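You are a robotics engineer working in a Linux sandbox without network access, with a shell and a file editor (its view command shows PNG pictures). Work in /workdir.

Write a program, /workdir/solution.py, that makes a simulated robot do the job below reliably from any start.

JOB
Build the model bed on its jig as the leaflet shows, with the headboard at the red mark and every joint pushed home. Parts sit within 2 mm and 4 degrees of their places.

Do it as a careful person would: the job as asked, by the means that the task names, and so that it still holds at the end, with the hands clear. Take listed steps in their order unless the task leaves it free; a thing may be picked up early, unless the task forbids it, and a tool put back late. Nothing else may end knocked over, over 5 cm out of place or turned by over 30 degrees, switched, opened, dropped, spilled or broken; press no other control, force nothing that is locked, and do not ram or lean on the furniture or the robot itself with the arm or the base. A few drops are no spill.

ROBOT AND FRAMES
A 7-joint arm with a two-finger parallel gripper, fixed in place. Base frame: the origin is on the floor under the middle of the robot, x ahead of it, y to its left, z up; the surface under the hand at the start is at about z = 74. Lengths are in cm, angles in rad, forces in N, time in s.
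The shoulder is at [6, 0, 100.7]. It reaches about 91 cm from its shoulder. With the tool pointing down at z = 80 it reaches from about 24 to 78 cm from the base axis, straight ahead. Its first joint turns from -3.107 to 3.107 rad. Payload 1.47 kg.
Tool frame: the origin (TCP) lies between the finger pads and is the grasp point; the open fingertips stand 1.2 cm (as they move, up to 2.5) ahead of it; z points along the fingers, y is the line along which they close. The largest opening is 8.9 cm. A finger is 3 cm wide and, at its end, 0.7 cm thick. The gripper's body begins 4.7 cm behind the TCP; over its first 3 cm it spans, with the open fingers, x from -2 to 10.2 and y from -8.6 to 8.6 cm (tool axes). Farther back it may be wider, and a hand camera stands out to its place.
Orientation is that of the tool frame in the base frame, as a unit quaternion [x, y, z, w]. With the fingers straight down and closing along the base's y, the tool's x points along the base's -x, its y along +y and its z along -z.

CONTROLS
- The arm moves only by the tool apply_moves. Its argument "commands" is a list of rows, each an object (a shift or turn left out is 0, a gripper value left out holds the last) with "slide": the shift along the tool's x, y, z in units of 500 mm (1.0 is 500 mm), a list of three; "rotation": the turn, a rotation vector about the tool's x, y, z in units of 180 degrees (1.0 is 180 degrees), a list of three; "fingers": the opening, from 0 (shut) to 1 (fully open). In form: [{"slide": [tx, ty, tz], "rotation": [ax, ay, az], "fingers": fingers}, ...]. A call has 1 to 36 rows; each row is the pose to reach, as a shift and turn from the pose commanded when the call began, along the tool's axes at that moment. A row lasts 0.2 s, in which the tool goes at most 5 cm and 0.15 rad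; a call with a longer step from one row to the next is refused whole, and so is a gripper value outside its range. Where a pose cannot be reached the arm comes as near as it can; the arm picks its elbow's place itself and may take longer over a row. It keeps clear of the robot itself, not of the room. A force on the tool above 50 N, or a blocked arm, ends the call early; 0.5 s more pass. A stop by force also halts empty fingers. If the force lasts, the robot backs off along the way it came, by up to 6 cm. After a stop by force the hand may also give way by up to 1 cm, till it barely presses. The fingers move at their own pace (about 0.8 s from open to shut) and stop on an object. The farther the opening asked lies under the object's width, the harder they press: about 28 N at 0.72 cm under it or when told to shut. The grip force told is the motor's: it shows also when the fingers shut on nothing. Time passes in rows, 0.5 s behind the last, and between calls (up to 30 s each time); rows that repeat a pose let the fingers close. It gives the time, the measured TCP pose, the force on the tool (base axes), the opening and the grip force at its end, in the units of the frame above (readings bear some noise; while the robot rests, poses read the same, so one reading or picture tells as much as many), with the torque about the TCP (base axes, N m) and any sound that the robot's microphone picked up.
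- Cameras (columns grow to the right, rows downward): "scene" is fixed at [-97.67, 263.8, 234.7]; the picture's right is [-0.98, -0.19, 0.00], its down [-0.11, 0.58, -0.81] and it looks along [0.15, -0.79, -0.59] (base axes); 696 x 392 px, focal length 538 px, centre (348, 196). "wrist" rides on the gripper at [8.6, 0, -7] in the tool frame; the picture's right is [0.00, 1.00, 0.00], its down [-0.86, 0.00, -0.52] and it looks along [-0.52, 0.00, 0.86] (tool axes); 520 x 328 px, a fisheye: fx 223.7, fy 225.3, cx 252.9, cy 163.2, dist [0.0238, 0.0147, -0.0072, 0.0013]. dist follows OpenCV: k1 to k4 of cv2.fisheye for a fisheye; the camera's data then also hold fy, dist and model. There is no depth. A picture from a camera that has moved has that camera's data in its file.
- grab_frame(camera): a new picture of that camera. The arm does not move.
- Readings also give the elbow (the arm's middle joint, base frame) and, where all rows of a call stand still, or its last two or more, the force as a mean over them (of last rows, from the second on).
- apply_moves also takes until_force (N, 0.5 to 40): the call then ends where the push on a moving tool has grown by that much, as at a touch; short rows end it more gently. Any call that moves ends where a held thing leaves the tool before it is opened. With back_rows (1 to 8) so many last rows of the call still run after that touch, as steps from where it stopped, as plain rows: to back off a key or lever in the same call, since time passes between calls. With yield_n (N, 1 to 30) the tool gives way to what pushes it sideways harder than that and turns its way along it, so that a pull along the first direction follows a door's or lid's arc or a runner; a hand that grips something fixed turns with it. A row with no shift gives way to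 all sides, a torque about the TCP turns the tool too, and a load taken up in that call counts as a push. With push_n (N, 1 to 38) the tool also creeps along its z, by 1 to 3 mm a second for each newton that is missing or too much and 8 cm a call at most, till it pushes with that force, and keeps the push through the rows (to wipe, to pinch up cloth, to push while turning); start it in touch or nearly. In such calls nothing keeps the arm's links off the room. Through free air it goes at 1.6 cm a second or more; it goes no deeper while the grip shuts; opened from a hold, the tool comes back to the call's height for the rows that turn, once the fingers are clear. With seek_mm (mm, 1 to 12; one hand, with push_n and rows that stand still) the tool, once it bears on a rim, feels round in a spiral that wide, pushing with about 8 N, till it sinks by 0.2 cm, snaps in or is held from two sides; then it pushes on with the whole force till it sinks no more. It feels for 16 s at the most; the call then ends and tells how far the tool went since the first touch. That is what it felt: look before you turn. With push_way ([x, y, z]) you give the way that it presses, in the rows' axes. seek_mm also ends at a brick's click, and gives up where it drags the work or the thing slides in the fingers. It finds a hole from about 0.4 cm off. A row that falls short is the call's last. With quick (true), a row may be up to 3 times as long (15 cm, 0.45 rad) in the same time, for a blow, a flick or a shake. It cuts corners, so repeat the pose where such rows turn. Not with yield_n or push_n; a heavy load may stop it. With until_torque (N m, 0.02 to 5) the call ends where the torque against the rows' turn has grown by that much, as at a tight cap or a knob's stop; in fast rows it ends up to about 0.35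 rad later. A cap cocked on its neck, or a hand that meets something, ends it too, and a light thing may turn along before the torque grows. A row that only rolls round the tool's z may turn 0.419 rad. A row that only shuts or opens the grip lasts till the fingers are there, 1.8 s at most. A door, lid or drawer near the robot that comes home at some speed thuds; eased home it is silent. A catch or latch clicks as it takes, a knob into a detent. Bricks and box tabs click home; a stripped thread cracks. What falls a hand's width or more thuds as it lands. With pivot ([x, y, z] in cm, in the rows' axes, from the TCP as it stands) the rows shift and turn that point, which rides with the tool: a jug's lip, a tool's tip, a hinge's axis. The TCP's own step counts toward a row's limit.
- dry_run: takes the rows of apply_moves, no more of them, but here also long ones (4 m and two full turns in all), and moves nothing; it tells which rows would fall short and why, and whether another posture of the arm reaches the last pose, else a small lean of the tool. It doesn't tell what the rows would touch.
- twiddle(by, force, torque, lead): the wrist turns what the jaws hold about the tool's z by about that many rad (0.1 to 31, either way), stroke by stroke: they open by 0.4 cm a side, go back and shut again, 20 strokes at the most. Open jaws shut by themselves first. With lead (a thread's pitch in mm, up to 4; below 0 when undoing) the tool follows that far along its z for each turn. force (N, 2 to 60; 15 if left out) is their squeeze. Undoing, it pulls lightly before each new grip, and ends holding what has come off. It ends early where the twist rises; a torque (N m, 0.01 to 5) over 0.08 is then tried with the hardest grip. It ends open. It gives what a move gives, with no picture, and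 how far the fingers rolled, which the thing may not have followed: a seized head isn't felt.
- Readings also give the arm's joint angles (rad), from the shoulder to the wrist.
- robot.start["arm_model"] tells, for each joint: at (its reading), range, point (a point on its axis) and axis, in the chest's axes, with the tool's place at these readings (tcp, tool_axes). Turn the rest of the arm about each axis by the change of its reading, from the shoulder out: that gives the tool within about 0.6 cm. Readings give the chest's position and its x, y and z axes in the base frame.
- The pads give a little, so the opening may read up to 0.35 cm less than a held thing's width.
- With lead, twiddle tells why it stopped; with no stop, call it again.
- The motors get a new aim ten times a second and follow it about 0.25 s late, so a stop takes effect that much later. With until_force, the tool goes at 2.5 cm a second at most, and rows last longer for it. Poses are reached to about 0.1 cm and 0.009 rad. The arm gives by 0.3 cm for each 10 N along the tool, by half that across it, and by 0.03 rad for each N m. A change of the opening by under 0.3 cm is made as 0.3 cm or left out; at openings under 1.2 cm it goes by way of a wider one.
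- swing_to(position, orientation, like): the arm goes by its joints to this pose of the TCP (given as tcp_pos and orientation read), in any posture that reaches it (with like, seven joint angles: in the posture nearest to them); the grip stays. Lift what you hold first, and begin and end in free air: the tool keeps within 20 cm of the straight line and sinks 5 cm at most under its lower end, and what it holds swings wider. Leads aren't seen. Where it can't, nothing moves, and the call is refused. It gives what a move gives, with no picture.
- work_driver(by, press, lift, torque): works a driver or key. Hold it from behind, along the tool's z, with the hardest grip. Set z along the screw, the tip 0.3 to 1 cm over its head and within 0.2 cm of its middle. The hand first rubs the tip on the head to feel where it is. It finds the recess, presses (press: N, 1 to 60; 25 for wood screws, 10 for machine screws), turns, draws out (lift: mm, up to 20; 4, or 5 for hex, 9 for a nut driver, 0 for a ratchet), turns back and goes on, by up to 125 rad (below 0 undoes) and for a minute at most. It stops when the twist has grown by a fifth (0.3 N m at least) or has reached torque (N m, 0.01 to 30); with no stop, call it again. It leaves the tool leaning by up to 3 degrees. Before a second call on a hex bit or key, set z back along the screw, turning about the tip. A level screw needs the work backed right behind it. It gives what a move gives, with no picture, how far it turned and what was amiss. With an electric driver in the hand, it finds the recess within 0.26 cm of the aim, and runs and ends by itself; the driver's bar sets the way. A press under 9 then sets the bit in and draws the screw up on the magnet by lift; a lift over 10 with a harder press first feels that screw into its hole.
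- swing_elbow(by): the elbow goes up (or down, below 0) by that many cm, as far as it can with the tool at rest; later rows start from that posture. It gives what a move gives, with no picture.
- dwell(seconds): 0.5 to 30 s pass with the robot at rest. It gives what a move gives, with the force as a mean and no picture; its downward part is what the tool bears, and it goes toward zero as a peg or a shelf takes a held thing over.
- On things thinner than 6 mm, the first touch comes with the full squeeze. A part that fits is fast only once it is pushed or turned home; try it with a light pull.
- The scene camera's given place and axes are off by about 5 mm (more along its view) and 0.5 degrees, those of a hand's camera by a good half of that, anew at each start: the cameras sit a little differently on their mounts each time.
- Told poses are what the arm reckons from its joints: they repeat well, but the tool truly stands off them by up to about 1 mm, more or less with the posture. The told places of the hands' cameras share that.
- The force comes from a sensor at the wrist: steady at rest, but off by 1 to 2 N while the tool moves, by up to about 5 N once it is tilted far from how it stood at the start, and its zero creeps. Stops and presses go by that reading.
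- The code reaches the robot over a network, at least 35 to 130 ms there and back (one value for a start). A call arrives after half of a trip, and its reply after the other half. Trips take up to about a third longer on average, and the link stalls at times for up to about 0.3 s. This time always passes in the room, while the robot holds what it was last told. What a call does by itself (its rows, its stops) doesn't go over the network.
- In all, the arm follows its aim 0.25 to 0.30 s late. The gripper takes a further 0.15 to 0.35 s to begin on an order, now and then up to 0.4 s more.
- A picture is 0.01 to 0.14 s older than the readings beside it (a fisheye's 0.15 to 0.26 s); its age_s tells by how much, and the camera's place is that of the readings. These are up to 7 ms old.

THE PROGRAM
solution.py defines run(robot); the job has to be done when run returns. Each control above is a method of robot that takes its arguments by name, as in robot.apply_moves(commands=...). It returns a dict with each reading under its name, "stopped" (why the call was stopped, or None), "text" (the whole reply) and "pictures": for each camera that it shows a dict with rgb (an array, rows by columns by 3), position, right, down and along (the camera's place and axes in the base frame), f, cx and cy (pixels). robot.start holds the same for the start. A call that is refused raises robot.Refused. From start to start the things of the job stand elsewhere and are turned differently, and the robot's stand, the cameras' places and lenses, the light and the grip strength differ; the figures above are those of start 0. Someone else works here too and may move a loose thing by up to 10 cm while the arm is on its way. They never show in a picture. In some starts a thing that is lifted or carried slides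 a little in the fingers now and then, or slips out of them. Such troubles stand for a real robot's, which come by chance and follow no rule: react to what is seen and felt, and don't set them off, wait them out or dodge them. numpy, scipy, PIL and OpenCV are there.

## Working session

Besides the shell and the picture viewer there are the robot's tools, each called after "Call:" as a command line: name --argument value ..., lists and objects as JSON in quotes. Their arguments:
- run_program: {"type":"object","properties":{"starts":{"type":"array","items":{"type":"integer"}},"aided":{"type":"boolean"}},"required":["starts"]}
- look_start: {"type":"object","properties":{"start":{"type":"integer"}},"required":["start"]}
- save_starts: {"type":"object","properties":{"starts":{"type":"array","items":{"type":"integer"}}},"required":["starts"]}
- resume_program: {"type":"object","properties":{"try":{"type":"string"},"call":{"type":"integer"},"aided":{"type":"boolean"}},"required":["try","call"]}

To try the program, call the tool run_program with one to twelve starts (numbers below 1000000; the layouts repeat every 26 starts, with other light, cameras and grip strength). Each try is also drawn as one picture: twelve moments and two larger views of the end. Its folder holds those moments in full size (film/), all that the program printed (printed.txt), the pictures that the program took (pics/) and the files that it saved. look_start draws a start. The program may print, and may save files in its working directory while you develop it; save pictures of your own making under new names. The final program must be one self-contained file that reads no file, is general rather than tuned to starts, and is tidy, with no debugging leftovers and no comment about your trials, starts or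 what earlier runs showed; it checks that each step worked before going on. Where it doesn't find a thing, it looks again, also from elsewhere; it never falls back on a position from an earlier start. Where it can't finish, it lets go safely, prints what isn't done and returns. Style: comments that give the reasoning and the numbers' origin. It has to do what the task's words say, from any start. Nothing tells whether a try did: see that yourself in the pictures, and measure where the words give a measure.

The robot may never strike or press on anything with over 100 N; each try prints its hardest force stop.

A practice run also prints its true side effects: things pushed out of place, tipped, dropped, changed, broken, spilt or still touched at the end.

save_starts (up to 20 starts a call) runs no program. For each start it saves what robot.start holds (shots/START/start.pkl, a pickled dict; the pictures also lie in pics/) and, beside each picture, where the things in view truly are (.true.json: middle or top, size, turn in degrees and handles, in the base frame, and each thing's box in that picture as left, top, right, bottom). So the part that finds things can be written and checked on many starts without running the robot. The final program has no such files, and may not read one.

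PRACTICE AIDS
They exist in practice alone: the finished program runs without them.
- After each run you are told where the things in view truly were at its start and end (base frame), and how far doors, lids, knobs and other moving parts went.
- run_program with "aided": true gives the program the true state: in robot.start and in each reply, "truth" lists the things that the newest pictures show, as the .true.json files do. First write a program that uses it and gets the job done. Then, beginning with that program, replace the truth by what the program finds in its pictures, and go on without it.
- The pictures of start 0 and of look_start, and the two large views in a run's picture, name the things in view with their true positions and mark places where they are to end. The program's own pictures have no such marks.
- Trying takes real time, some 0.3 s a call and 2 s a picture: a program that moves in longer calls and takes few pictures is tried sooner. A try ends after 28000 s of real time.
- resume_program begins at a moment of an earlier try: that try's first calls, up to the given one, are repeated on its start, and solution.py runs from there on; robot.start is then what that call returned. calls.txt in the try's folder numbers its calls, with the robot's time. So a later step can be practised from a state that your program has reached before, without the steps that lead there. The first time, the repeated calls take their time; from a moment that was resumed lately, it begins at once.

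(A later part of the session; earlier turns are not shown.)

```bash
cd /workdir && cmp solution.py dev/solution_052.py && echo same && python3 dev/lint.py; wc solution.py; cat dev/t_final.py; cat dev/ends.py
```

```text
same
unused top {'run'}
unused def run
unused attrs set()
  2068  13765 112009 solution.py
# measure the headboard parts in the last wrist pictures of each try: t_final.py RUN
exec(open('/workdir/dev/common.py').read())
J={20:(63.85,2.5),21:(63.8,7.5),22:(53.85,7.5),23:(53.85,17.5),24:(63.85,17.6),25:(53.85,22.55),161:(68.85,7.5),162:(53.8,22.5),163:(63.85,12.5),164:(63.85,2.5),165:(58.85,2.5),166:(53.85,17.6)}
nom=frame(Rotation.from_matrix(np.array([[0,1,0],[-.857,0,-.515],[-.515,0,.857]]).T).as_matrix(),(8.6,0,-7))
for s,(x,y) in J.items():
    if sys.argv[2:] and str(s) not in sys.argv[2:]: continue
    d=f'/workdir/runs/{sys.argv[1]}_start{s}'
    F=sorted(glob.glob(d+'/pics/*_wrist.png'),key=lambda f:int(os.path.basename(f).split('_')[0]))[-5:]
    views=[];cam=None
    for f in F:
        p=json.load(open(f[:-3]+'json'))
        tool=frame(Rotation.from_matrix(np.array([p['right'],p['down'],p['along']]).T).as_matrix(),p['position'])@inverse(nom)
        cam=cam or Camera(p,tool)
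        views.append(View(cam,cv2.imread(f)[...,::-1],tool,8.88))
    jig=Thing('jig',shift(x,y,74)@turn(z=np.pi/2))
    T=[Thing(st.kind,jig.pose@st.seat) for st in STEPS]; scene=[jig]+T
    def share():
        E=[evidence(views,t,scene) for t in T[:16]]; return sum(f.sum() for f,e in E)/sum(e.sum() for f,e in E)
    sh=[]
    for rep in range(5):    # only the 16 parts whose true places are listed take part in the calibration
        fit(views,[Body([jig]+T[:16],(.5,.5,.5,.004,.004,.01))],scene,(10,8,6,5,4,3,3,2,2,2),calibrate=True)
        for st,t in zip(STEPS,T): t.pose=jig.pose@st.seat
        sh.append(round(float(share()),2))
        if rep and abs(sh[-1]-sh[-2])<.005 and sh[-1]>.7: break
    print('  frame match',sh,'jig',jig.pose[:3,3],'mount',twist(inverse(cam.told)@cam.mount)[:3])
    if s in (161,165): sheet([draw(views[k],T,scene) for k in (0,3)],2,f'/workdir/dev/f{s}.png')
    out=[]
    for st,t in list(zip(STEPS,T))[16:]:
        seat=t.pose; c=t.centre
        refine(views,t,scene,(.3,.3,.3,.03,.03,.03))
        f,e=evidence(views,t,scene)
        off=(t.centre-c)*10; ang=np.degrees(np.linalg.norm(twist(inverse(seat)@t.pose)[3:]))
        out.append(f'{st.name} ({off[0]:+.1f},{off[1]:+.1f},{off[2]:+.1f})mm {ang:.1f}deg {f.sum()/e.sum():.2f}')
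    print(s,' | '.join(out),flush=True)
# the last wrist pictures of each try of a run, side by side: ends.py RUN [index from the end]
exec(open('/workdir/dev/common.py').read())
I=[]
for d in sorted(glob.glob(f'/workdir/runs/{sys.argv[1]}_*'),key=lambda d:int(d.split('start')[1])):
    f=sorted(glob.glob(d+'/pics/*_wrist.png'),key=lambda f:int(os.path.basename(f).split('_')[0]))[int(sys.argv[2]) if len(sys.argv)>2 else -3]
    im=cv2.imread(f); cv2.putText(im,d.split('start')[1],(5,25),0,.8,(0,255,255),2); I.append(im)
sheet(I,3)
```

Call:
run_program --starts '[167,168,169,170,171,172,173,174,175,176,177,178]'

```text
start 167: the program ran to its end; ended at 694 s after 397 calls; force stops 0; side effects: none; picture: runs/052_start167/film.png
truly, at the start (base frame, cm): model leg middle [38.8, 30.8, 76.8], turned -164.0 degrees; model leg middle [35.6, 37.0, 76.8], turned 64.0 degrees; model leg middle [36.9, -11.3, 76.8], turned 27.0 degrees; model leg middle [44.5, -14.8, 76.8], turned 11.0 degrees; long side rail middle [32.3, 13.1, 75.3], turned 96.0 degrees; long side rail middle [36.7, 12.3, 75.3], turned -90.0 degrees; foot rail middle [56.5, -7.2, 75.3], turned 1.0 degrees; notched head rail middle [55.4, 32.3, 75.3], turned 178.0 degrees; centre beam middle [54.2, -10.4, 74.7], turned 0.0 degrees; model slat middle [30.6, -13.8, 74.5], turned -89.0 degrees; model slat middle [58.6, -16.3, 74.5], turned 9.0 degrees; model slat middle [52.2, -23.6, 74.5], turned 8.0 degrees; model slat middle [57.7, -36.9, 74.5], turned 21.0 degrees; model slat middle [53.0, 56.5, 74.5], turned 2.0 degrees; forked post middle [34.5, 47.0, 75.0], turned 6.0 degrees; forked post middle [38.3, -24.6, 75.0], turned 10.0 degrees
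truly, at the end (base frame, cm): model leg middle [62.3, 24.0, 77.8], turned 180.0 degrees; model leg middle [62.3, 1.0, 77.8], turned 0.0 degrees; model leg middle [45.3, 24.0, 77.8], turned 90.0 degrees; model leg middle [45.3, 1.0, 77.8], turned 0.0 degrees; long side rail middle [62.4, 12.5, 79.3], turned 90.0 degrees; long side rail middle [45.3, 12.5, 79.3], turned -90.0 degrees; foot rail middle [53.8, 1.0, 79.3], turned 0.0 degrees; notched head rail middle [53.9, 24.0, 79.3], turned 180.0 degrees; centre beam middle [53.9, 12.5, 79.3], turned 90.0 degrees; model slat middle [53.9, 16.3, 80.5], turned 0.0 degrees; model slat middle [53.8, 4.9, 80.5], turned 0.0 degrees; model slat middle [53.8, 8.7, 80.5], turned 0.0 degrees; model slat middle [53.9, 12.5, 80.5], turned 0.0 degrees; model slat middle [53.9, 20.1, 80.5], turned -180.0 degrees; forked post middle [48.4, 24.0, 83.8], turned -90.0 degrees; forked post middle [59.4, 24.1, 83.8], turned 90.0 degrees
The bed is built.

start 168: the program ran to its end; ended at 722 s after 408 calls; force stops 0; side effects: none; picture: runs/052_start168/film.png
truly, at the start (base frame, cm): model leg middle [42.8, 36.6, 76.8], turned -140.0 degrees; model leg middle [41.9, 49.2, 76.8], turned 131.0 degrees; model leg middle [46.7, -13.2, 76.8], turned -117.0 degrees; model leg middle [41.8, -20.5, 76.8], turned -32.0 degrees; long side rail middle [42.5, 16.5, 75.3], turned 96.0 degrees; long side rail middle [47.6, 16.0, 75.3], turned -91.0 degrees; foot rail middle [57.4, -6.2, 75.3], turned 5.0 degrees; notched head rail middle [65.5, 30.8, 75.3], turned 177.0 degrees; centre beam middle [64.2, -10.4, 74.7], turned 0.0 degrees; model slat middle [64.9, -15.6, 74.5], turned 1.0 degrees; model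 slat middle [62.1, -20.3, 74.5], turned 0.0 degrees; model slat middle [73.0, -23.8, 74.5], turned -179.0 degrees; model slat middle [67.1, -31.9, 74.5], turned 34.0 degrees; model slat middle [73.1, 53.8, 74.5], turned 1.0 degrees; forked post middle [48.2, 51.1, 75.0], turned -4.0 degrees; forked post middle [47.9, -26.4, 75.0], turned 11.0 degrees
truly, at the end (base frame, cm): model leg middle [72.3, 24.0, 77.8], turned 180.0 degrees; model leg middle [55.3, 24.0, 77.8], turned 90.0 degrees; model leg middle [55.3, 1.0, 77.8], turned -90.0 degrees; model leg middle [72.3, 1.0, 77.8], turned 0.0 degrees; long side rail middle [72.3, 12.5, 79.3], turned 90.0 degrees; long side rail middle [55.3, 12.5, 79.3], turned -90.0 degrees; foot rail middle [63.8, 1.0, 79.3], turned 0.0 degrees; notched head rail middle [63.9, 24.0, 79.3], turned 180.0 degrees; centre beam middle [63.9, 12.5, 79.3], turned 90.0 degrees; model slat middle [63.8, 4.9, 80.5], turned 0.0 degrees; model slat middle [63.8, 8.7, 80.5], turned 0.0 degrees; model slat middle [63.9, 16.3, 80.5], turned -180.0 degrees; model slat middle [63.9, 12.5, 80.5], turned 0.0 degrees; model slat middle [63.8, 20.1, 80.5], turned 0.0 degrees; forked post middle [58.4, 24.1, 83.8], turned 90.0 degrees; forked post middle [69.4, 24.1, 83.8], turned 90.0 degrees
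foot rail: a part slipped out of the fingers
The bed is built.

start 169: the program ran to its end; ended at 902 s after 486 calls; force stops 0; side effects: none; picture: runs/052_start169/film.png
truly, at the start (base frame, cm): model leg middle [37.0, 46.4, 76.8], turned 148.0 degrees; model leg middle [38.6, 33.0, 76.8], turned 159.0 degrees; model leg middle [44.1, -14.1, 76.8], turned 0.0 degrees; model leg middle [37.9, -23.6, 76.8], turned 14.0 degrees; long side rail middle [37.2, 12.1, 75.3], turned 82.0 degrees; long side rail middle [43.8, 16.0, 75.3], turned -90.0 degrees; foot rail middle [57.4, -5.8, 75.3], turned -4.0 degrees; notched head rail middle [58.6, 30.8, 75.3], turned -179.0 degrees; centre beam middle [59.5, -10.3, 74.7], turned 2.0 degrees; model slat middle [62.5, -14.4, 74.5], turned -2.0 degrees; model slat middle [61.2, -19.0, 74.5], turned -3.0 degrees; model slat middle [59.6, -22.9, 74.5], turned 1.0 degrees; model slat middle [60.5, -27.8, 74.5], turned 1.0 degrees; model slat middle [56.4, 56.7, 74.5], turned 2.0 degrees; forked post middle [43.1, 50.7, 75.0], turned -6.0 degrees; forked post middle [43.0, -23.9, 75.0], turned 0.0 degrees
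truly, at the end (base frame, cm): model leg middle [67.3, 1.0, 77.8], turned 90.0 degrees; model leg middle [50.3, 1.1, 77.8], turned 90.0 degrees; model leg middle [67.3, 24.0, 77.8], turned 0.0 degrees; model leg middle [50.3, 24.1, 77.8], turned 90.0 degrees; long side rail middle [67.3, 12.5, 79.3], turned 90.0 degrees; long side rail middle [50.3, 12.5, 79.3], turned -90.0 degrees; foot rail middle [58.8, 1.1, 79.3], turned 0.0 degrees; notched head rail middle [58.8, 24.0, 79.3], turned 180.0 degrees; centre beam middle [58.8, 12.5, 79.3], turned 90.0 degrees; model slat middle [58.8, 4.9, 80.5], turned 0.0 degrees; model slat middle [58.8, 8.7, 80.5], turned 0.0 degrees; model slat middle [58.8, 12.6, 80.5], turned 0.0 degrees; model slat middle [58.8, 16.4, 80.5], turned 0.0 degrees; model slat middle [58.8, 20.2, 80.5], turned 0.0 degrees; forked post middle [53.4, 24.1, 83.8], turned -90.0 degrees; forked post middle [64.4, 24.1, 83.8], turned 90.0 degrees
cap: the grip missed
The bed is built.

start 170: the program ran to its end; ended at 718 s after 412 calls; force stops 0; side effects: none; picture: runs/052_start170/film.png
truly, at the start (base frame, cm): model leg middle [42.3, 37.7, 76.8], turned 60.0 degrees; model leg middle [36.3, 33.3, 76.8], turned 118.0 degrees; model leg middle [38.2, -14.1, 76.8], turned 84.0 degrees; model leg middle [35.8, -8.4, 76.8], turned -154.0 degrees; long side rail middle [36.9, 13.2, 75.3], turned 93.0 degrees; long side rail middle [41.4, 4.6, 75.3], turned -94.0 degrees; foot rail middle [55.7, -7.0, 75.3], turned -1.0 degrees; notched head rail middle [59.6, 30.6, 75.3], turned 176.0 degrees; centre beam middle [59.2, -10.4, 74.7], turned 0.0 degrees; model slat middle [58.3, -15.8, 74.5], turned -1.0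 degrees; model slat middle [61.1, -19.1, 74.5], turned 0.0 degrees; model slat middle [56.7, -23.7, 74.5], turned 8.0 degrees; model slat middle [60.1, -30.1, 74.5], turned 178.0 degrees; model slat middle [57.4, 56.4, 74.5], turned -5.0 degrees; forked post middle [41.9, 50.2, 75.0], turned 12.0 degrees; forked post middle [38.9, -26.0, 75.0], turned -21.0 degrees
truly, at the end (base frame, cm): model leg middle [67.3, 1.0, 77.8], turned 0.0 degrees; model leg middle [67.3, 24.0, 77.8], turned 90.0 degrees; model leg middle [50.3, 24.1, 77.8], turned 90.0 degrees; model leg middle [50.3, 1.1, 77.8], turned -90.0 degrees; long side rail middle [67.4, 12.5, 79.3], turned 90.0 degrees; long side rail middle [50.3, 12.5, 79.3], turned -90.0 degrees; foot rail middle [58.8, 1.0, 79.3], turned 0.0 degrees; notched head rail middle [58.9, 24.1, 79.3], turned 180.0 degrees; centre beam middle [58.8, 12.6, 79.3], turned 90.0 degrees; model slat middle [58.9, 12.5, 80.5], turned 0.0 degrees; model slat middle [58.8, 16.3, 80.5], turned 0.0 degrees; model slat middle [58.8, 8.7, 80.5], turned 0.0 degrees; model slat middle [58.8, 4.9, 80.5], turned -180.0 degrees; model slat middle [58.9, 20.1, 80.5], turned 0.0 degrees; forked post middle [64.4, 24.1, 83.8], turned -90.0 degrees; forked post middle [53.3, 24.1, 83.8], turned -90.0 degrees
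slat 1: the grip missed
The bed is built.

start 171: the program ran to its end; ended at 740 s after 414 calls; force stops 0; side effects: none; picture: runs/052_start171/film.png
truly, at the start (base frame, cm): model leg middle [45.7, 32.3, 76.8], turned 45.0 degrees; model leg middle [38.7, 33.4, 76.8], turned -128.0 degrees; model leg middle [32.9, -26.3, 76.8], turned -21.0 degrees; model leg middle [34.6, -14.7, 76.8], turned -82.0 degrees; long side rail middle [34.7, 4.4, 75.3], turned 90.0 degrees; long side rail middle [38.3, 5.9, 75.3], turned -91.0 degrees; foot rail middle [54.6, -11.1, 75.3], turned 0.0 degrees; notched head rail middle [52.4, 27.2, 75.3], turned 178.0 degrees; centre beam middle [54.2, -15.4, 74.7], turned 0.0 degrees; model slat middle [61.0, -21.5, 74.5], turned 0.0 degrees; model slat middle [56.1, -25.9, 74.5], turned 0.0 degrees; model slat middle [60.3, -30.0, 74.5], turned 4.0 degrees; model slat middle [58.5, -35.3, 74.5], turned 9.0 degrees; model slat middle [54.5, 50.9, 74.5], turned -2.0 degrees; forked post middle [38.7, 47.3, 75.0], turned -8.0 degrees; forked post middle [40.1, -29.1, 75.0], turned 16.0 degrees
truly, at the end (base frame, cm): model leg middle [62.3, -4.0, 77.8], turned 0.0 degrees; model leg middle [62.3, 19.1, 77.8], turned -90.0 degrees; model leg middle [45.3, -3.9, 77.8], turned 0.0 degrees; model leg middle [45.3, 19.1, 77.8], turned -90.0 degrees; long side rail middle [62.4, 7.6, 79.3], turned 90.0 degrees; long side rail middle [45.3, 7.6, 79.3], turned -90.0 degrees; foot rail middle [53.8, -3.9, 79.3], turned 0.0 degrees; notched head rail middle [53.9, 19.1, 79.3], turned -180.0 degrees; centre beam middle [53.9, 7.6, 79.3], turned 90.0 degrees; model slat middle [53.9, 0.0, 80.5], turned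 0.0 degrees; model slat middle [53.9, 3.8, 80.5], turned 0.0 degrees; model slat middle [53.8, 7.6, 80.5], turned 0.0 degrees; model slat middle [53.8, 11.4, 80.5], turned 0.0 degrees; model slat middle [53.9, 15.1, 80.5], turned 0.0 degrees; forked post middle [48.4, 19.1, 83.8], turned -90.0 degrees; forked post middle [59.4, 19.1, 83.8], turned 90.0 degrees
The bed is built.

start 172: the program ran to its end; ended at 1093 s after 562 calls; force stops 0; side effects: none; picture: runs/052_start172/film.png
truly, at the start (base frame, cm): model leg middle [48.7, 36.2, 76.8], turned 133.0 degrees; model leg middle [43.1, 43.9, 76.8], turned -160.0 degrees; model leg middle [44.2, -12.3, 76.8], turned -142.0 degrees; model leg middle [67.8, -24.3, 76.8], turned 172.0 degrees; long side rail middle [43.7, 16.0, 75.3], turned 86.0 degrees; long side rail middle [50.2, 10.1, 75.3], turned -89.0 degrees; foot rail middle [68.5, -5.3, 75.3], turned 3.0 degrees; notched head rail middle [62.1, 30.5, 75.3], turned -176.0 degrees; centre beam middle [69.5, -10.3, 74.7], turned 5.0 degrees; model slat middle [62.3, -14.9, 74.5], turned -4.0 degrees; model slat middle [60.9, -19.0, 74.5], turned 1.0 degrees; model slat middle [56.0, -32.0, 74.5], turned 1.0 degrees; model slat middle [75.5, -29.9, 74.5], turned -2.0 degrees; model slat middle [60.8, 57.1, 74.5], turned -1.0 degrees; forked post middle [48.5, 50.4, 75.0], turned 0.0 degrees; forked post middle [44.8, -22.1, 75.0], turned -5.0 degrees
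truly, at the end (base frame, cm): model leg middle [72.3, 1.0, 77.8], turned 90.0 degrees; model leg middle [55.3, 1.0, 77.8], turned 180.0 degrees; model leg middle [55.3, 24.1, 77.8], turned -90.0 degrees; model leg middle [72.3, 24.0, 77.8], turned 180.0 degrees; long side rail middle [72.3, 12.5, 79.3], turned 90.0 degrees; long side rail middle [55.3, 12.6, 79.3], turned -90.0 degrees; foot rail middle [63.8, 1.0, 79.3], turned 0.0 degrees; notched head rail middle [63.9, 24.0, 79.3], turned 180.0 degrees; centre beam middle [63.9, 12.5, 79.3], turned 90.0 degrees; model slat middle [63.8, 4.9, 80.5], turned 0.0 degrees; model slat middle [63.8, 8.7, 80.5], turned 0.0 degrees; model slat middle [63.8, 12.5, 80.5], turned 0.0 degrees; model slat middle [63.8, 16.3, 80.5], turned 0.0 degrees; model slat middle [63.9, 20.1, 80.5], turned 0.0 degrees; forked post middle [58.4, 24.1, 83.8], turned -90.0 degrees; forked post middle [69.4, 24.1, 83.8], turned 90.0 degrees
head rail: a part slipped out of the fingers
head rail: the grip missed
head rail: the part has slid in the fingers
plank 2: a part slipped out of the fingers
The bed is built.

start 173: the program ran to its end; ended at 1061 s after 585 calls; force stops 0; side effects: none; picture: runs/052_start173/film.png
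truly, at the start (base frame, cm): model leg middle [41.2, 36.5, 76.8], turned -57.0 degrees; model leg middle [36.9, 44.5, 76.8], turned -97.0 degrees; model leg middle [46.6, -2.2, 76.8], turned 6.0 degrees; model leg middle [42.3, -9.1, 76.8], turned -156.0 degrees; long side rail middle [37.1, 9.9, 75.3], turned 85.0 degrees; long side rail middle [43.9, 18.4, 75.3], turned -85.0 degrees; foot rail middle [47.2, -24.9, 75.3], turned 88.0 degrees; notched head rail middle [58.1, 37.3, 75.3], turned -180.0 degrees; centre beam middle [64.9, -3.3, 74.7], turned 0.0 degrees; model slat middle [60.8, -10.3, 74.5], turned -7.0 degrees; model slat middle [60.7, -15.3, 74.5], turned -2.0 degrees; model slat middle [60.9, -19.0, 74.5], turned -1.0 degrees; model slat middle [70.3, -23.2, 74.5], turned 3.0 degrees; model slat middle [56.4, 60.2, 74.5], turned 3.0 degrees; forked post middle [39.1, 56.3, 75.0], turned 25.0 degrees; forked post middle [39.2, -19.5, 75.0], turned -16.0 degrees
truly, at the end (base frame, cm): model leg middle [67.3, 29.1, 77.8], turned -90.0 degrees; model leg middle [50.3, 6.0, 77.8], turned -180.0 degrees; model leg middle [67.3, 6.1, 77.8], turned 0.0 degrees; model leg middle [50.3, 29.1, 77.8], turned 90.0 degrees; long side rail middle [67.4, 17.6, 79.3], turned 90.0 degrees; long side rail middle [50.4, 17.6, 79.3], turned -90.0 degrees; foot rail middle [58.9, 6.1, 79.3], turned 0.0 degrees; notched head rail middle [58.9, 29.1, 79.3], turned -180.0 degrees; centre beam middle [58.9, 17.6, 79.3], turned 90.0 degrees; model slat middle [58.9, 10.0, 80.5], turned 0.0 degrees; model slat middle [58.9, 13.8, 80.5], turned 0.0 degrees; model slat middle [58.9, 17.6, 80.5], turned 0.0 degrees; model slat middle [58.8, 21.4, 80.5], turned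 0.0 degrees; model slat middle [58.8, 25.2, 80.5], turned 0.0 degrees; forked post middle [53.4, 29.1, 83.8], turned -90.0 degrees; forked post middle [64.4, 29.1, 83.8], turned 90.0 degrees
right foot leg: a part slipped out of the fingers
left head leg: a part slipped out of the fingers
left head leg: a part slipped out of the fingers
left head leg: a part slipped out of the fingers
slat 5: the grip missed
right post: the part in the fingers cannot be made out
right post: the part has slid in the fingers
plank 2: a part slipped out of the fingers
The bed is built.

start 174: the program ran to its end; ended at 638 s after 367 calls; force stops 0; side effects: none; picture: runs/052_start174/film.png
truly, at the start (base frame, cm): model leg middle [42.5, 32.6, 76.8], turned -178.0 degrees; model leg middle [35.8, 46.7, 76.8], turned -27.0 degrees; model leg middle [35.7, -8.5, 76.8], turned 100.0 degrees; model leg middle [37.6, -18.3, 76.8], turned -175.0 degrees; long side rail middle [36.0, 17.0, 75.3], turned 90.0 degrees; long side rail middle [42.8, 10.2, 75.3], turned -96.0 degrees; foot rail middle [60.6, -1.3, 75.3], turned 4.0 degrees; notched head rail middle [61.0, 35.2, 75.3], turned 180.0 degrees; centre beam middle [59.8, -5.7, 74.7], turned 4.0 degrees; model slat middle [62.6, -11.3, 74.5], turned 2.0 degrees; model slat middle [59.2, -15.8, 74.5], turned -3.0 degrees; model slat middle [60.4, -19.4, 74.5], turned 0.0 degrees; model slat middle [59.5, -23.2, 74.5], turned -179.0 degrees; model slat middle [61.0, 60.0, 74.5], turned -174.0 degrees; forked post middle [43.6, 49.7, 75.0], turned 7.0 degrees; forked post middle [45.1, -14.9, 75.0], turned 30.0 degrees
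truly, at the end (base frame, cm): model leg middle [50.3, 29.0, 77.8], turned -180.0 degrees; model leg middle [67.3, 6.0, 77.8], turned -90.0 degrees; model leg middle [67.3, 29.0, 77.8], turned 90.0 degrees; model leg middle [50.3, 6.0, 77.8], turned 180.0 degrees; long side rail middle [67.4, 17.6, 79.3], turned 90.0 degrees; long side rail middle [50.4, 17.5, 79.3], turned -90.0 degrees; foot rail middle [58.9, 6.1, 79.3], turned 0.0 degrees; notched head rail middle [58.9, 29.0, 79.3], turned -180.0 degrees; centre beam middle [58.9, 17.5, 79.3], turned 90.0 degrees; model slat middle [58.9, 9.9, 80.5], turned 0.0 degrees; model slat middle [58.9, 17.6, 80.5], turned 0.0 degrees; model slat middle [58.8, 21.4, 80.5], turned 0.0 degrees; model slat middle [58.9, 13.8, 80.5], turned -180.0 degrees; model slat middle [58.9, 25.2, 80.5], turned -180.0 degrees; forked post middle [64.4, 29.1, 83.8], turned -90.0 degrees; forked post middle [53.4, 29.1, 83.8], turned 90.0 degrees
The bed is built.

start 175: the program ran to its end; ended at 693 s after 400 calls; force stops 0; side effects: none; picture: runs/052_start175/film.png
truly, at the start (base frame, cm): model leg middle [34.8, 38.0, 76.8], turned 141.0 degrees; model leg middle [59.4, 29.5, 76.8], turned 8.0 degrees; model leg middle [32.6, -26.8, 76.8], turned -127.0 degrees; model leg middle [32.9, -16.5, 76.8], turned -127.0 degrees; long side rail middle [32.2, 13.5, 75.3], turned 89.0 degrees; long side rail middle [36.9, 3.6, 75.3], turned -85.0 degrees; foot rail middle [57.3, -5.8, 75.3], turned 2.0 degrees; notched head rail middle [51.5, 33.7, 75.3], turned 0.0 degrees; centre beam middle [53.7, -10.6, 74.7], turned 1.0 degrees; model slat middle [55.9, -15.5, 74.5], turned 6.0 degrees; model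 slat middle [56.2, -21.0, 74.5], turned -1.0 degrees; model slat middle [54.3, -24.4, 74.5], turned 1.0 degrees; model slat middle [68.7, -28.9, 74.5], turned 180.0 degrees; model slat middle [53.4, 55.8, 74.5], turned -170.0 degrees; forked post middle [34.9, 49.0, 75.0], turned 8.0 degrees; forked post middle [39.8, -24.4, 75.0], turned -14.0 degrees
truly, at the end (base frame, cm): model leg middle [62.3, 24.1, 77.8], turned 90.0 degrees; model leg middle [45.3, 24.0, 77.8], turned -90.0 degrees; model leg middle [45.3, 1.0, 77.8], turned -90.0 degrees; model leg middle [62.3, 1.0, 77.8], turned -90.0 degrees; long side rail middle [62.4, 12.6, 79.3], turned 90.0 degrees; long side rail middle [45.4, 12.6, 79.3], turned -90.0 degrees; foot rail middle [53.9, 1.0, 79.3], turned 0.0 degrees; notched head rail middle [53.9, 24.1, 79.3], turned -180.0 degrees; centre beam middle [53.9, 12.5, 79.3], turned 90.0 degrees; model slat middle [53.9, 5.0, 80.5], turned 0.0 degrees; model slat middle [53.9, 16.4, 80.5], turned 0.0 degrees; model slat middle [53.9, 12.5, 80.5], turned 0.0 degrees; model slat middle [53.9, 8.7, 80.5], turned 180.0 degrees; model slat middle [53.9, 20.2, 80.5], turned -180.0 degrees; forked post middle [48.4, 24.1, 83.8], turned -90.0 degrees; forked post middle [59.4, 24.1, 83.8], turned 90.0 degrees
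The bed is built.

start 176: the program ran to its end; ended at 695 s after 397 calls; force stops 0; side effects: none; picture: runs/052_start176/film.png
truly, at the start (base frame, cm): model leg middle [42.5, 33.9, 76.8], turned -125.0 degrees; model leg middle [46.7, 26.8, 76.8], turned -1.0 degrees; model leg middle [52.4, -24.6, 76.8], turned -113.0 degrees; model leg middle [42.3, -35.7, 76.8], turned -57.0 degrees; long side rail middle [42.5, 5.8, 75.3], turned 81.0 degrees; long side rail middle [48.9, 4.2, 75.3], turned -88.0 degrees; foot rail middle [53.7, -14.7, 75.3], turned -7.0 degrees; notched head rail middle [62.8, 20.2, 75.3], turned 177.0 degrees; centre beam middle [53.1, -19.8, 74.7], turned -1.0 degrees; model slat middle [65.9, -25.5, 74.5], turned -4.0 degrees; model slat middle [65.5, -30.2, 74.5], turned 3.0 degrees; model slat middle [67.8, -34.7, 74.5], turned -1.0 degrees; model slat middle [66.2, -40.2, 74.5], turned 2.0 degrees; model slat middle [74.9, 44.8, 74.5], turned -3.0 degrees; forked post middle [48.0, 38.9, 75.0], turned 0.0 degrees; forked post middle [50.4, -34.0, 75.0], turned 14.0 degrees
truly, at the end (base frame, cm): model leg middle [72.3, 14.1, 77.8], turned -180.0 degrees; model leg middle [55.3, 14.1, 77.8], turned 0.0 degrees; model leg middle [72.3, -8.9, 77.8], turned -90.0 degrees; model leg middle [55.3, -8.9, 77.8], turned 0.0 degrees; long side rail middle [72.4, 2.6, 79.3], turned 90.0 degrees; long side rail middle [55.4, 2.6, 79.3], turned -90.0 degrees; foot rail middle [63.9, -8.9, 79.3], turned 0.0 degrees; notched head rail middle [63.8, 14.1, 79.3], turned -180.0 degrees; centre beam middle [63.9, 2.6, 79.3], turned 90.0 degrees; model slat middle [63.9, -5.0, 80.5], turned 0.0 degrees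; model slat middle [63.9, -1.2, 80.5], turned 0.0 degrees; model slat middle [63.9, 2.6, 80.5], turned 0.0 degrees; model slat middle [63.9, 6.4, 80.5], turned 0.0 degrees; model slat middle [63.9, 10.2, 80.5], turned 0.0 degrees; forked post middle [69.4, 14.1, 83.8], turned -90.0 degrees; forked post middle [58.4, 14.1, 83.8], turned 90.0 degrees
cap: the grip missed
The bed is built.

start 177: the program ran to its end; ended at 695 s after 401 calls; force stops 0; side effects: none; picture: runs/052_start177/film.png
truly, at the start (base frame, cm): model leg middle [48.0, 23.8, 76.8], turned 60.0 degrees; model leg middle [42.5, 36.0, 76.8], turned 120.0 degrees; model leg middle [48.6, -18.8, 76.8], turned -11.0 degrees; model leg middle [42.2, -31.3, 76.8], turned -54.0 degrees; long side rail middle [41.9, 6.9, 75.3], turned 92.0 degrees; long side rail middle [48.4, 5.9, 75.3], turned -87.0 degrees; foot rail middle [63.7, -10.5, 75.3], turned 6.0 degrees; notched head rail middle [70.6, 25.7, 75.3], turned -176.0 degrees; centre beam middle [64.2, -15.4, 74.7], turned 0.0 degrees; model slat middle [66.8, -20.5, 74.5], turned -3.0 degrees; model slat middle [67.1, -25.8, 74.5], turned 3.0 degrees; model slat middle [65.8, -30.5, 74.5], turned -1.0 degrees; model slat middle [62.1, -35.1, 74.5], turned 3.0 degrees; model slat middle [71.1, 49.1, 74.5], turned -178.0 degrees; forked post middle [48.9, 41.8, 75.0], turned 2.0 degrees; forked post middle [42.7, -21.4, 75.0], turned -3.0 degrees
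truly, at the end (base frame, cm): model leg middle [55.3, 19.0, 77.8], turned 0.0 degrees; model leg middle [55.3, -4.0, 77.8], turned 90.0 degrees; model leg middle [72.3, -4.0, 77.8], turned 0.0 degrees; model leg middle [72.3, 19.0, 77.8], turned 90.0 degrees; long side rail middle [72.3, 7.6, 79.3], turned 90.0 degrees; long side rail middle [55.3, 7.6, 79.3], turned -90.0 degrees; foot rail middle [63.9, -3.9, 79.3], turned 0.0 degrees; notched head rail middle [63.8, 19.1, 79.3], turned -180.0 degrees; centre beam middle [63.8, 7.6, 79.3], turned 90.0 degrees; model slat middle [63.9, 0.0, 80.5], turned 0.0 degrees; model slat middle [63.9, 3.8, 80.5], turned 0.0 degrees; model slat middle [63.8, 7.6, 80.5], turned 0.0 degrees; model slat middle [63.8, 11.4, 80.5], turned 0.0 degrees; model slat middle [63.8, 15.2, 80.5], turned 180.0 degrees; forked post middle [69.3, 19.1, 83.8], turned -90.0 degrees; forked post middle [58.3, 19.1, 83.8], turned 90.0 degrees
The bed is built.

start 178: the program ran to its end; ended at 714 s after 420 calls; force stops 0; side effects: none; picture: runs/052_start178/film.png
truly, at the start (base frame, cm): model leg middle [47.1, 41.1, 76.8], turned -78.0 degrees; model leg middle [37.4, 28.7, 76.8], turned 87.0 degrees; model leg middle [39.4, -10.4, 76.8], turned -25.0 degrees; model leg middle [33.4, -24.4, 76.8], turned 10.0 degrees; long side rail middle [31.8, -2.8, 75.3], turned 101.0 degrees; long side rail middle [37.6, 7.7, 75.3], turned -89.0 degrees; foot rail middle [56.5, -11.3, 75.3], turned 2.0 degrees; notched head rail middle [53.7, 27.5, 75.3], turned 179.0 degrees; centre beam middle [54.1, -15.3, 74.7], turned 3.0 degrees; model slat middle [49.3, -20.7, 74.5], turned 1.0 degrees; model slat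 middle [57.6, -24.4, 74.5], turned -1.0 degrees; model slat middle [54.5, -29.0, 74.5], turned 2.0 degrees; model slat middle [61.9, -34.9, 74.5], turned -169.0 degrees; model slat middle [63.8, 48.8, 74.5], turned 4.0 degrees; forked post middle [38.5, 42.5, 75.0], turned -20.0 degrees; forked post middle [41.0, -30.5, 75.0], turned 15.0 degrees
truly, at the end (base frame, cm): model leg middle [62.3, 19.1, 77.8], turned -90.0 degrees; model leg middle [45.3, 19.0, 77.8], turned 0.0 degrees; model leg middle [62.3, -4.0, 77.8], turned 0.0 degrees; model leg middle [45.3, -4.0, 77.8], turned 90.0 degrees; long side rail middle [45.3, 7.5, 79.3], turned -90.0 degrees; long side rail middle [62.3, 7.6, 79.3], turned 90.0 degrees; foot rail middle [53.9, -4.0, 79.3], turned 0.0 degrees; notched head rail middle [53.8, 19.1, 79.3], turned -180.0 degrees; centre beam middle [53.9, 7.5, 79.3], turned 90.0 degrees; model slat middle [53.8, 3.7, 80.5], turned 0.0 degrees; model slat middle [53.9, 0.0, 80.5], turned 0.0 degrees; model slat middle [53.8, 7.5, 80.5], turned 0.0 degrees; model slat middle [53.8, 11.3, 80.5], turned -180.0 degrees; model slat middle [53.8, 15.1, 80.5], turned 0.0 degrees; forked post middle [48.4, 19.1, 83.8], turned -90.0 degrees; forked post middle [59.4, 19.1, 83.8], turned 90.0 degrees
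The bed is built.
```

```bash
cd /workdir
sync
sed -i 's/^J={.*/J={167:(53.85,12.5),168:(63.85,12.5),169:(58.8,12.55),170:(58.85,12.55),171:(53.85,7.6),172:(63.85,12.5),173:(58.88,17.6),174:(58.88,17.53),175:(53.88,12.55),176:(63.88,2.6),177:(63.83,7.57),178:(53.83,7.53)}/' dev/t_final.py
time python3 dev/t_final.py 052; python3 dev/ends.py 052 -5; cp dev/a.png dev/ends5.png; python3 dev/ends.py 052 -2; cp dev/a.png dev/ends2.png
```

```text
  frame match [0.79, 0.79] jig [53.745 12.414 73.812] mount [-0.158  0.088  0.136]
167 plank 1 (+0.7,+0.6,+0.4)mm 0.5deg 0.84 | plank 2 (+0.6,+0.7,+0.0)mm 0.9deg 0.87 | plank 3 (+0.5,+0.5,+0.5)mm 0.3deg 0.93 | cap (-0.1,+0.5,-0.0)mm 0.6deg 0.82
  frame match [0.76, 0.77, 0.77] jig [63.964 12.687 73.726] mount [-0.103  0.124 -0.393]
168 plank 1 (+0.4,+0.6,+0.6)mm 0.4deg 0.81 | plank 2 (+0.2,+0.3,+0.5)mm 0.2deg 0.88 | plank 3 (+0.1,-0.2,+1.0)mm 0.2deg 0.92 | cap (-0.5,-0.1,+0.4)mm 0.6deg 0.86
  frame match [0.78, 0.78] jig [59.04  12.525 73.85 ] mount [-0.228  0.232 -0.006]
169 plank 1 (+0.6,+0.2,+0.5)mm 0.8deg 0.86 | plank 2 (+0.4,+0.2,+0.4)mm 1.3deg 0.89 | plank 3 (+0.2,-0.2,+0.9)mm 0.4deg 0.92 | cap (-0.2,+0.2,+0.2)mm 0.5deg 0.78
  frame match [0.63, 0.77, 0.77] jig [58.703 12.702 73.844] mount [-0.308  0.137 -0.586]
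170 plank 1 (+0.4,+0.6,-0.1)mm 0.4deg 0.80 | plank 2 (+0.2,+0.4,+0.0)mm 0.4deg 0.84 | plank 3 (+0.1,+0.2,+0.5)mm 0.3deg 0.92 | cap (-0.3,-0.4,-0.1)mm 0.6deg 0.79
  frame match [0.78, 0.78] jig [53.846  7.63  73.802] mount [0.041 0.271 0.514]
171 plank 1 (+0.6,+0.4,+0.3)mm 0.6deg 0.80 | plank 2 (+0.2,+0.0,+0.5)mm 0.6deg 0.90 | plank 3 (+0.3,-0.1,+0.8)mm 0.4deg 0.94 | cap (+0.2,-0.3,+0.2)mm 0.4deg 0.85
  frame match [0.78, 0.78] jig [63.779 12.54  73.97 ] mount [-0.068 -0.099  0.345]
172 plank 1 (+0.5,+0.5,+0.3)mm 0.6deg 0.81 | plank 2 (+0.2,+0.5,+0.1)mm 1.2deg 0.88 | plank 3 (+0.1,-0.2,+0.8)mm 0.9deg 0.92 | cap (-0.4,+0.4,+0.1)mm 0.6deg 0.84
  frame match [0.77, 0.77] jig [58.795 17.712 73.918] mount [ 0.06   0.104 -0.015]
173 plank 1 (+0.6,+0.2,-0.1)mm 0.9deg 0.84 | plank 2 (+0.5,+0.1,-0.1)mm 0.9deg 0.92 | plank 3 (+0.3,-0.5,+0.5)mm 0.5deg 0.94 | cap (-0.4,-0.1,-0.2)mm 0.7deg 0.82
  frame match [0.76, 0.76] jig [58.66  17.83  73.821] mount [-0.201 -0.094 -0.156]
174 plank 1 (+0.4,+0.3,+0.2)mm 0.9deg 0.84 | plank 2 (+0.2,+0.3,-0.1)mm 0.8deg 0.90 | plank 3 (-0.0,-0.1,+0.6)mm 0.3deg 0.93 | cap (-0.5,-0.1,-0.1)mm 0.6deg 0.80
  frame match [0.75, 0.75] jig [53.79  12.693 73.784] mount [-0.049 -0.015  0.021]
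175 plank 1 (+0.5,+0.4,+0.1)mm 0.5deg 0.79 | plank 2 (+0.5,+0.5,+0.0)mm 1.3deg 0.88 | plank 3 (+0.2,+0.2,+0.7)mm 0.3deg 0.91 | cap (-0.4,-0.0,+0.1)mm 0.4deg 0.78
  frame match [0.77, 0.77] jig [63.994  2.822 73.818] mount [ 0.096  0.145 -0.3  ]
176 plank 1 (+0.3,+0.1,-0.1)mm 0.7deg 0.83 | plank 2 (+0.1,-0.0,+0.1)mm 1.3deg 0.88 | plank 3 (+0.1,-0.4,+0.8)mm 0.4deg 0.92 | cap (-0.5,-0.1,+0.3)mm 0.2deg 0.83
  frame match [0.7, 0.77, 0.77] jig [64.021  8.048 73.756] mount [ 0.18  -0.186 -0.363]
177 plank 1 (+0.3,+0.5,+0.2)mm 0.1deg 0.76 | plank 2 (+0.3,+0.3,+0.3)mm 0.7deg 0.86 | plank 3 (+0.1,-0.6,+1.2)mm 0.7deg 0.93 | cap (-0.5,+0.3,+0.2)mm 0.4deg 0.86
  frame match [0.77, 0.77] jig [53.72   7.723 73.729] mount [-0.162  0.13  -0.19 ]
178 plank 1 (+0.7,+0.6,+0.2)mm 0.2deg 0.78 | plank 2 (+0.6,+0.3,+0.4)mm 1.0deg 0.90 | plank 3 (+0.5,+0.3,+0.6)mm 0.2deg 0.93 | cap (-0.3,-0.3,+0.2)mm 0.4deg 0.85
real	0m51.228s
user	0m51.088s
sys	0m0.195s
```

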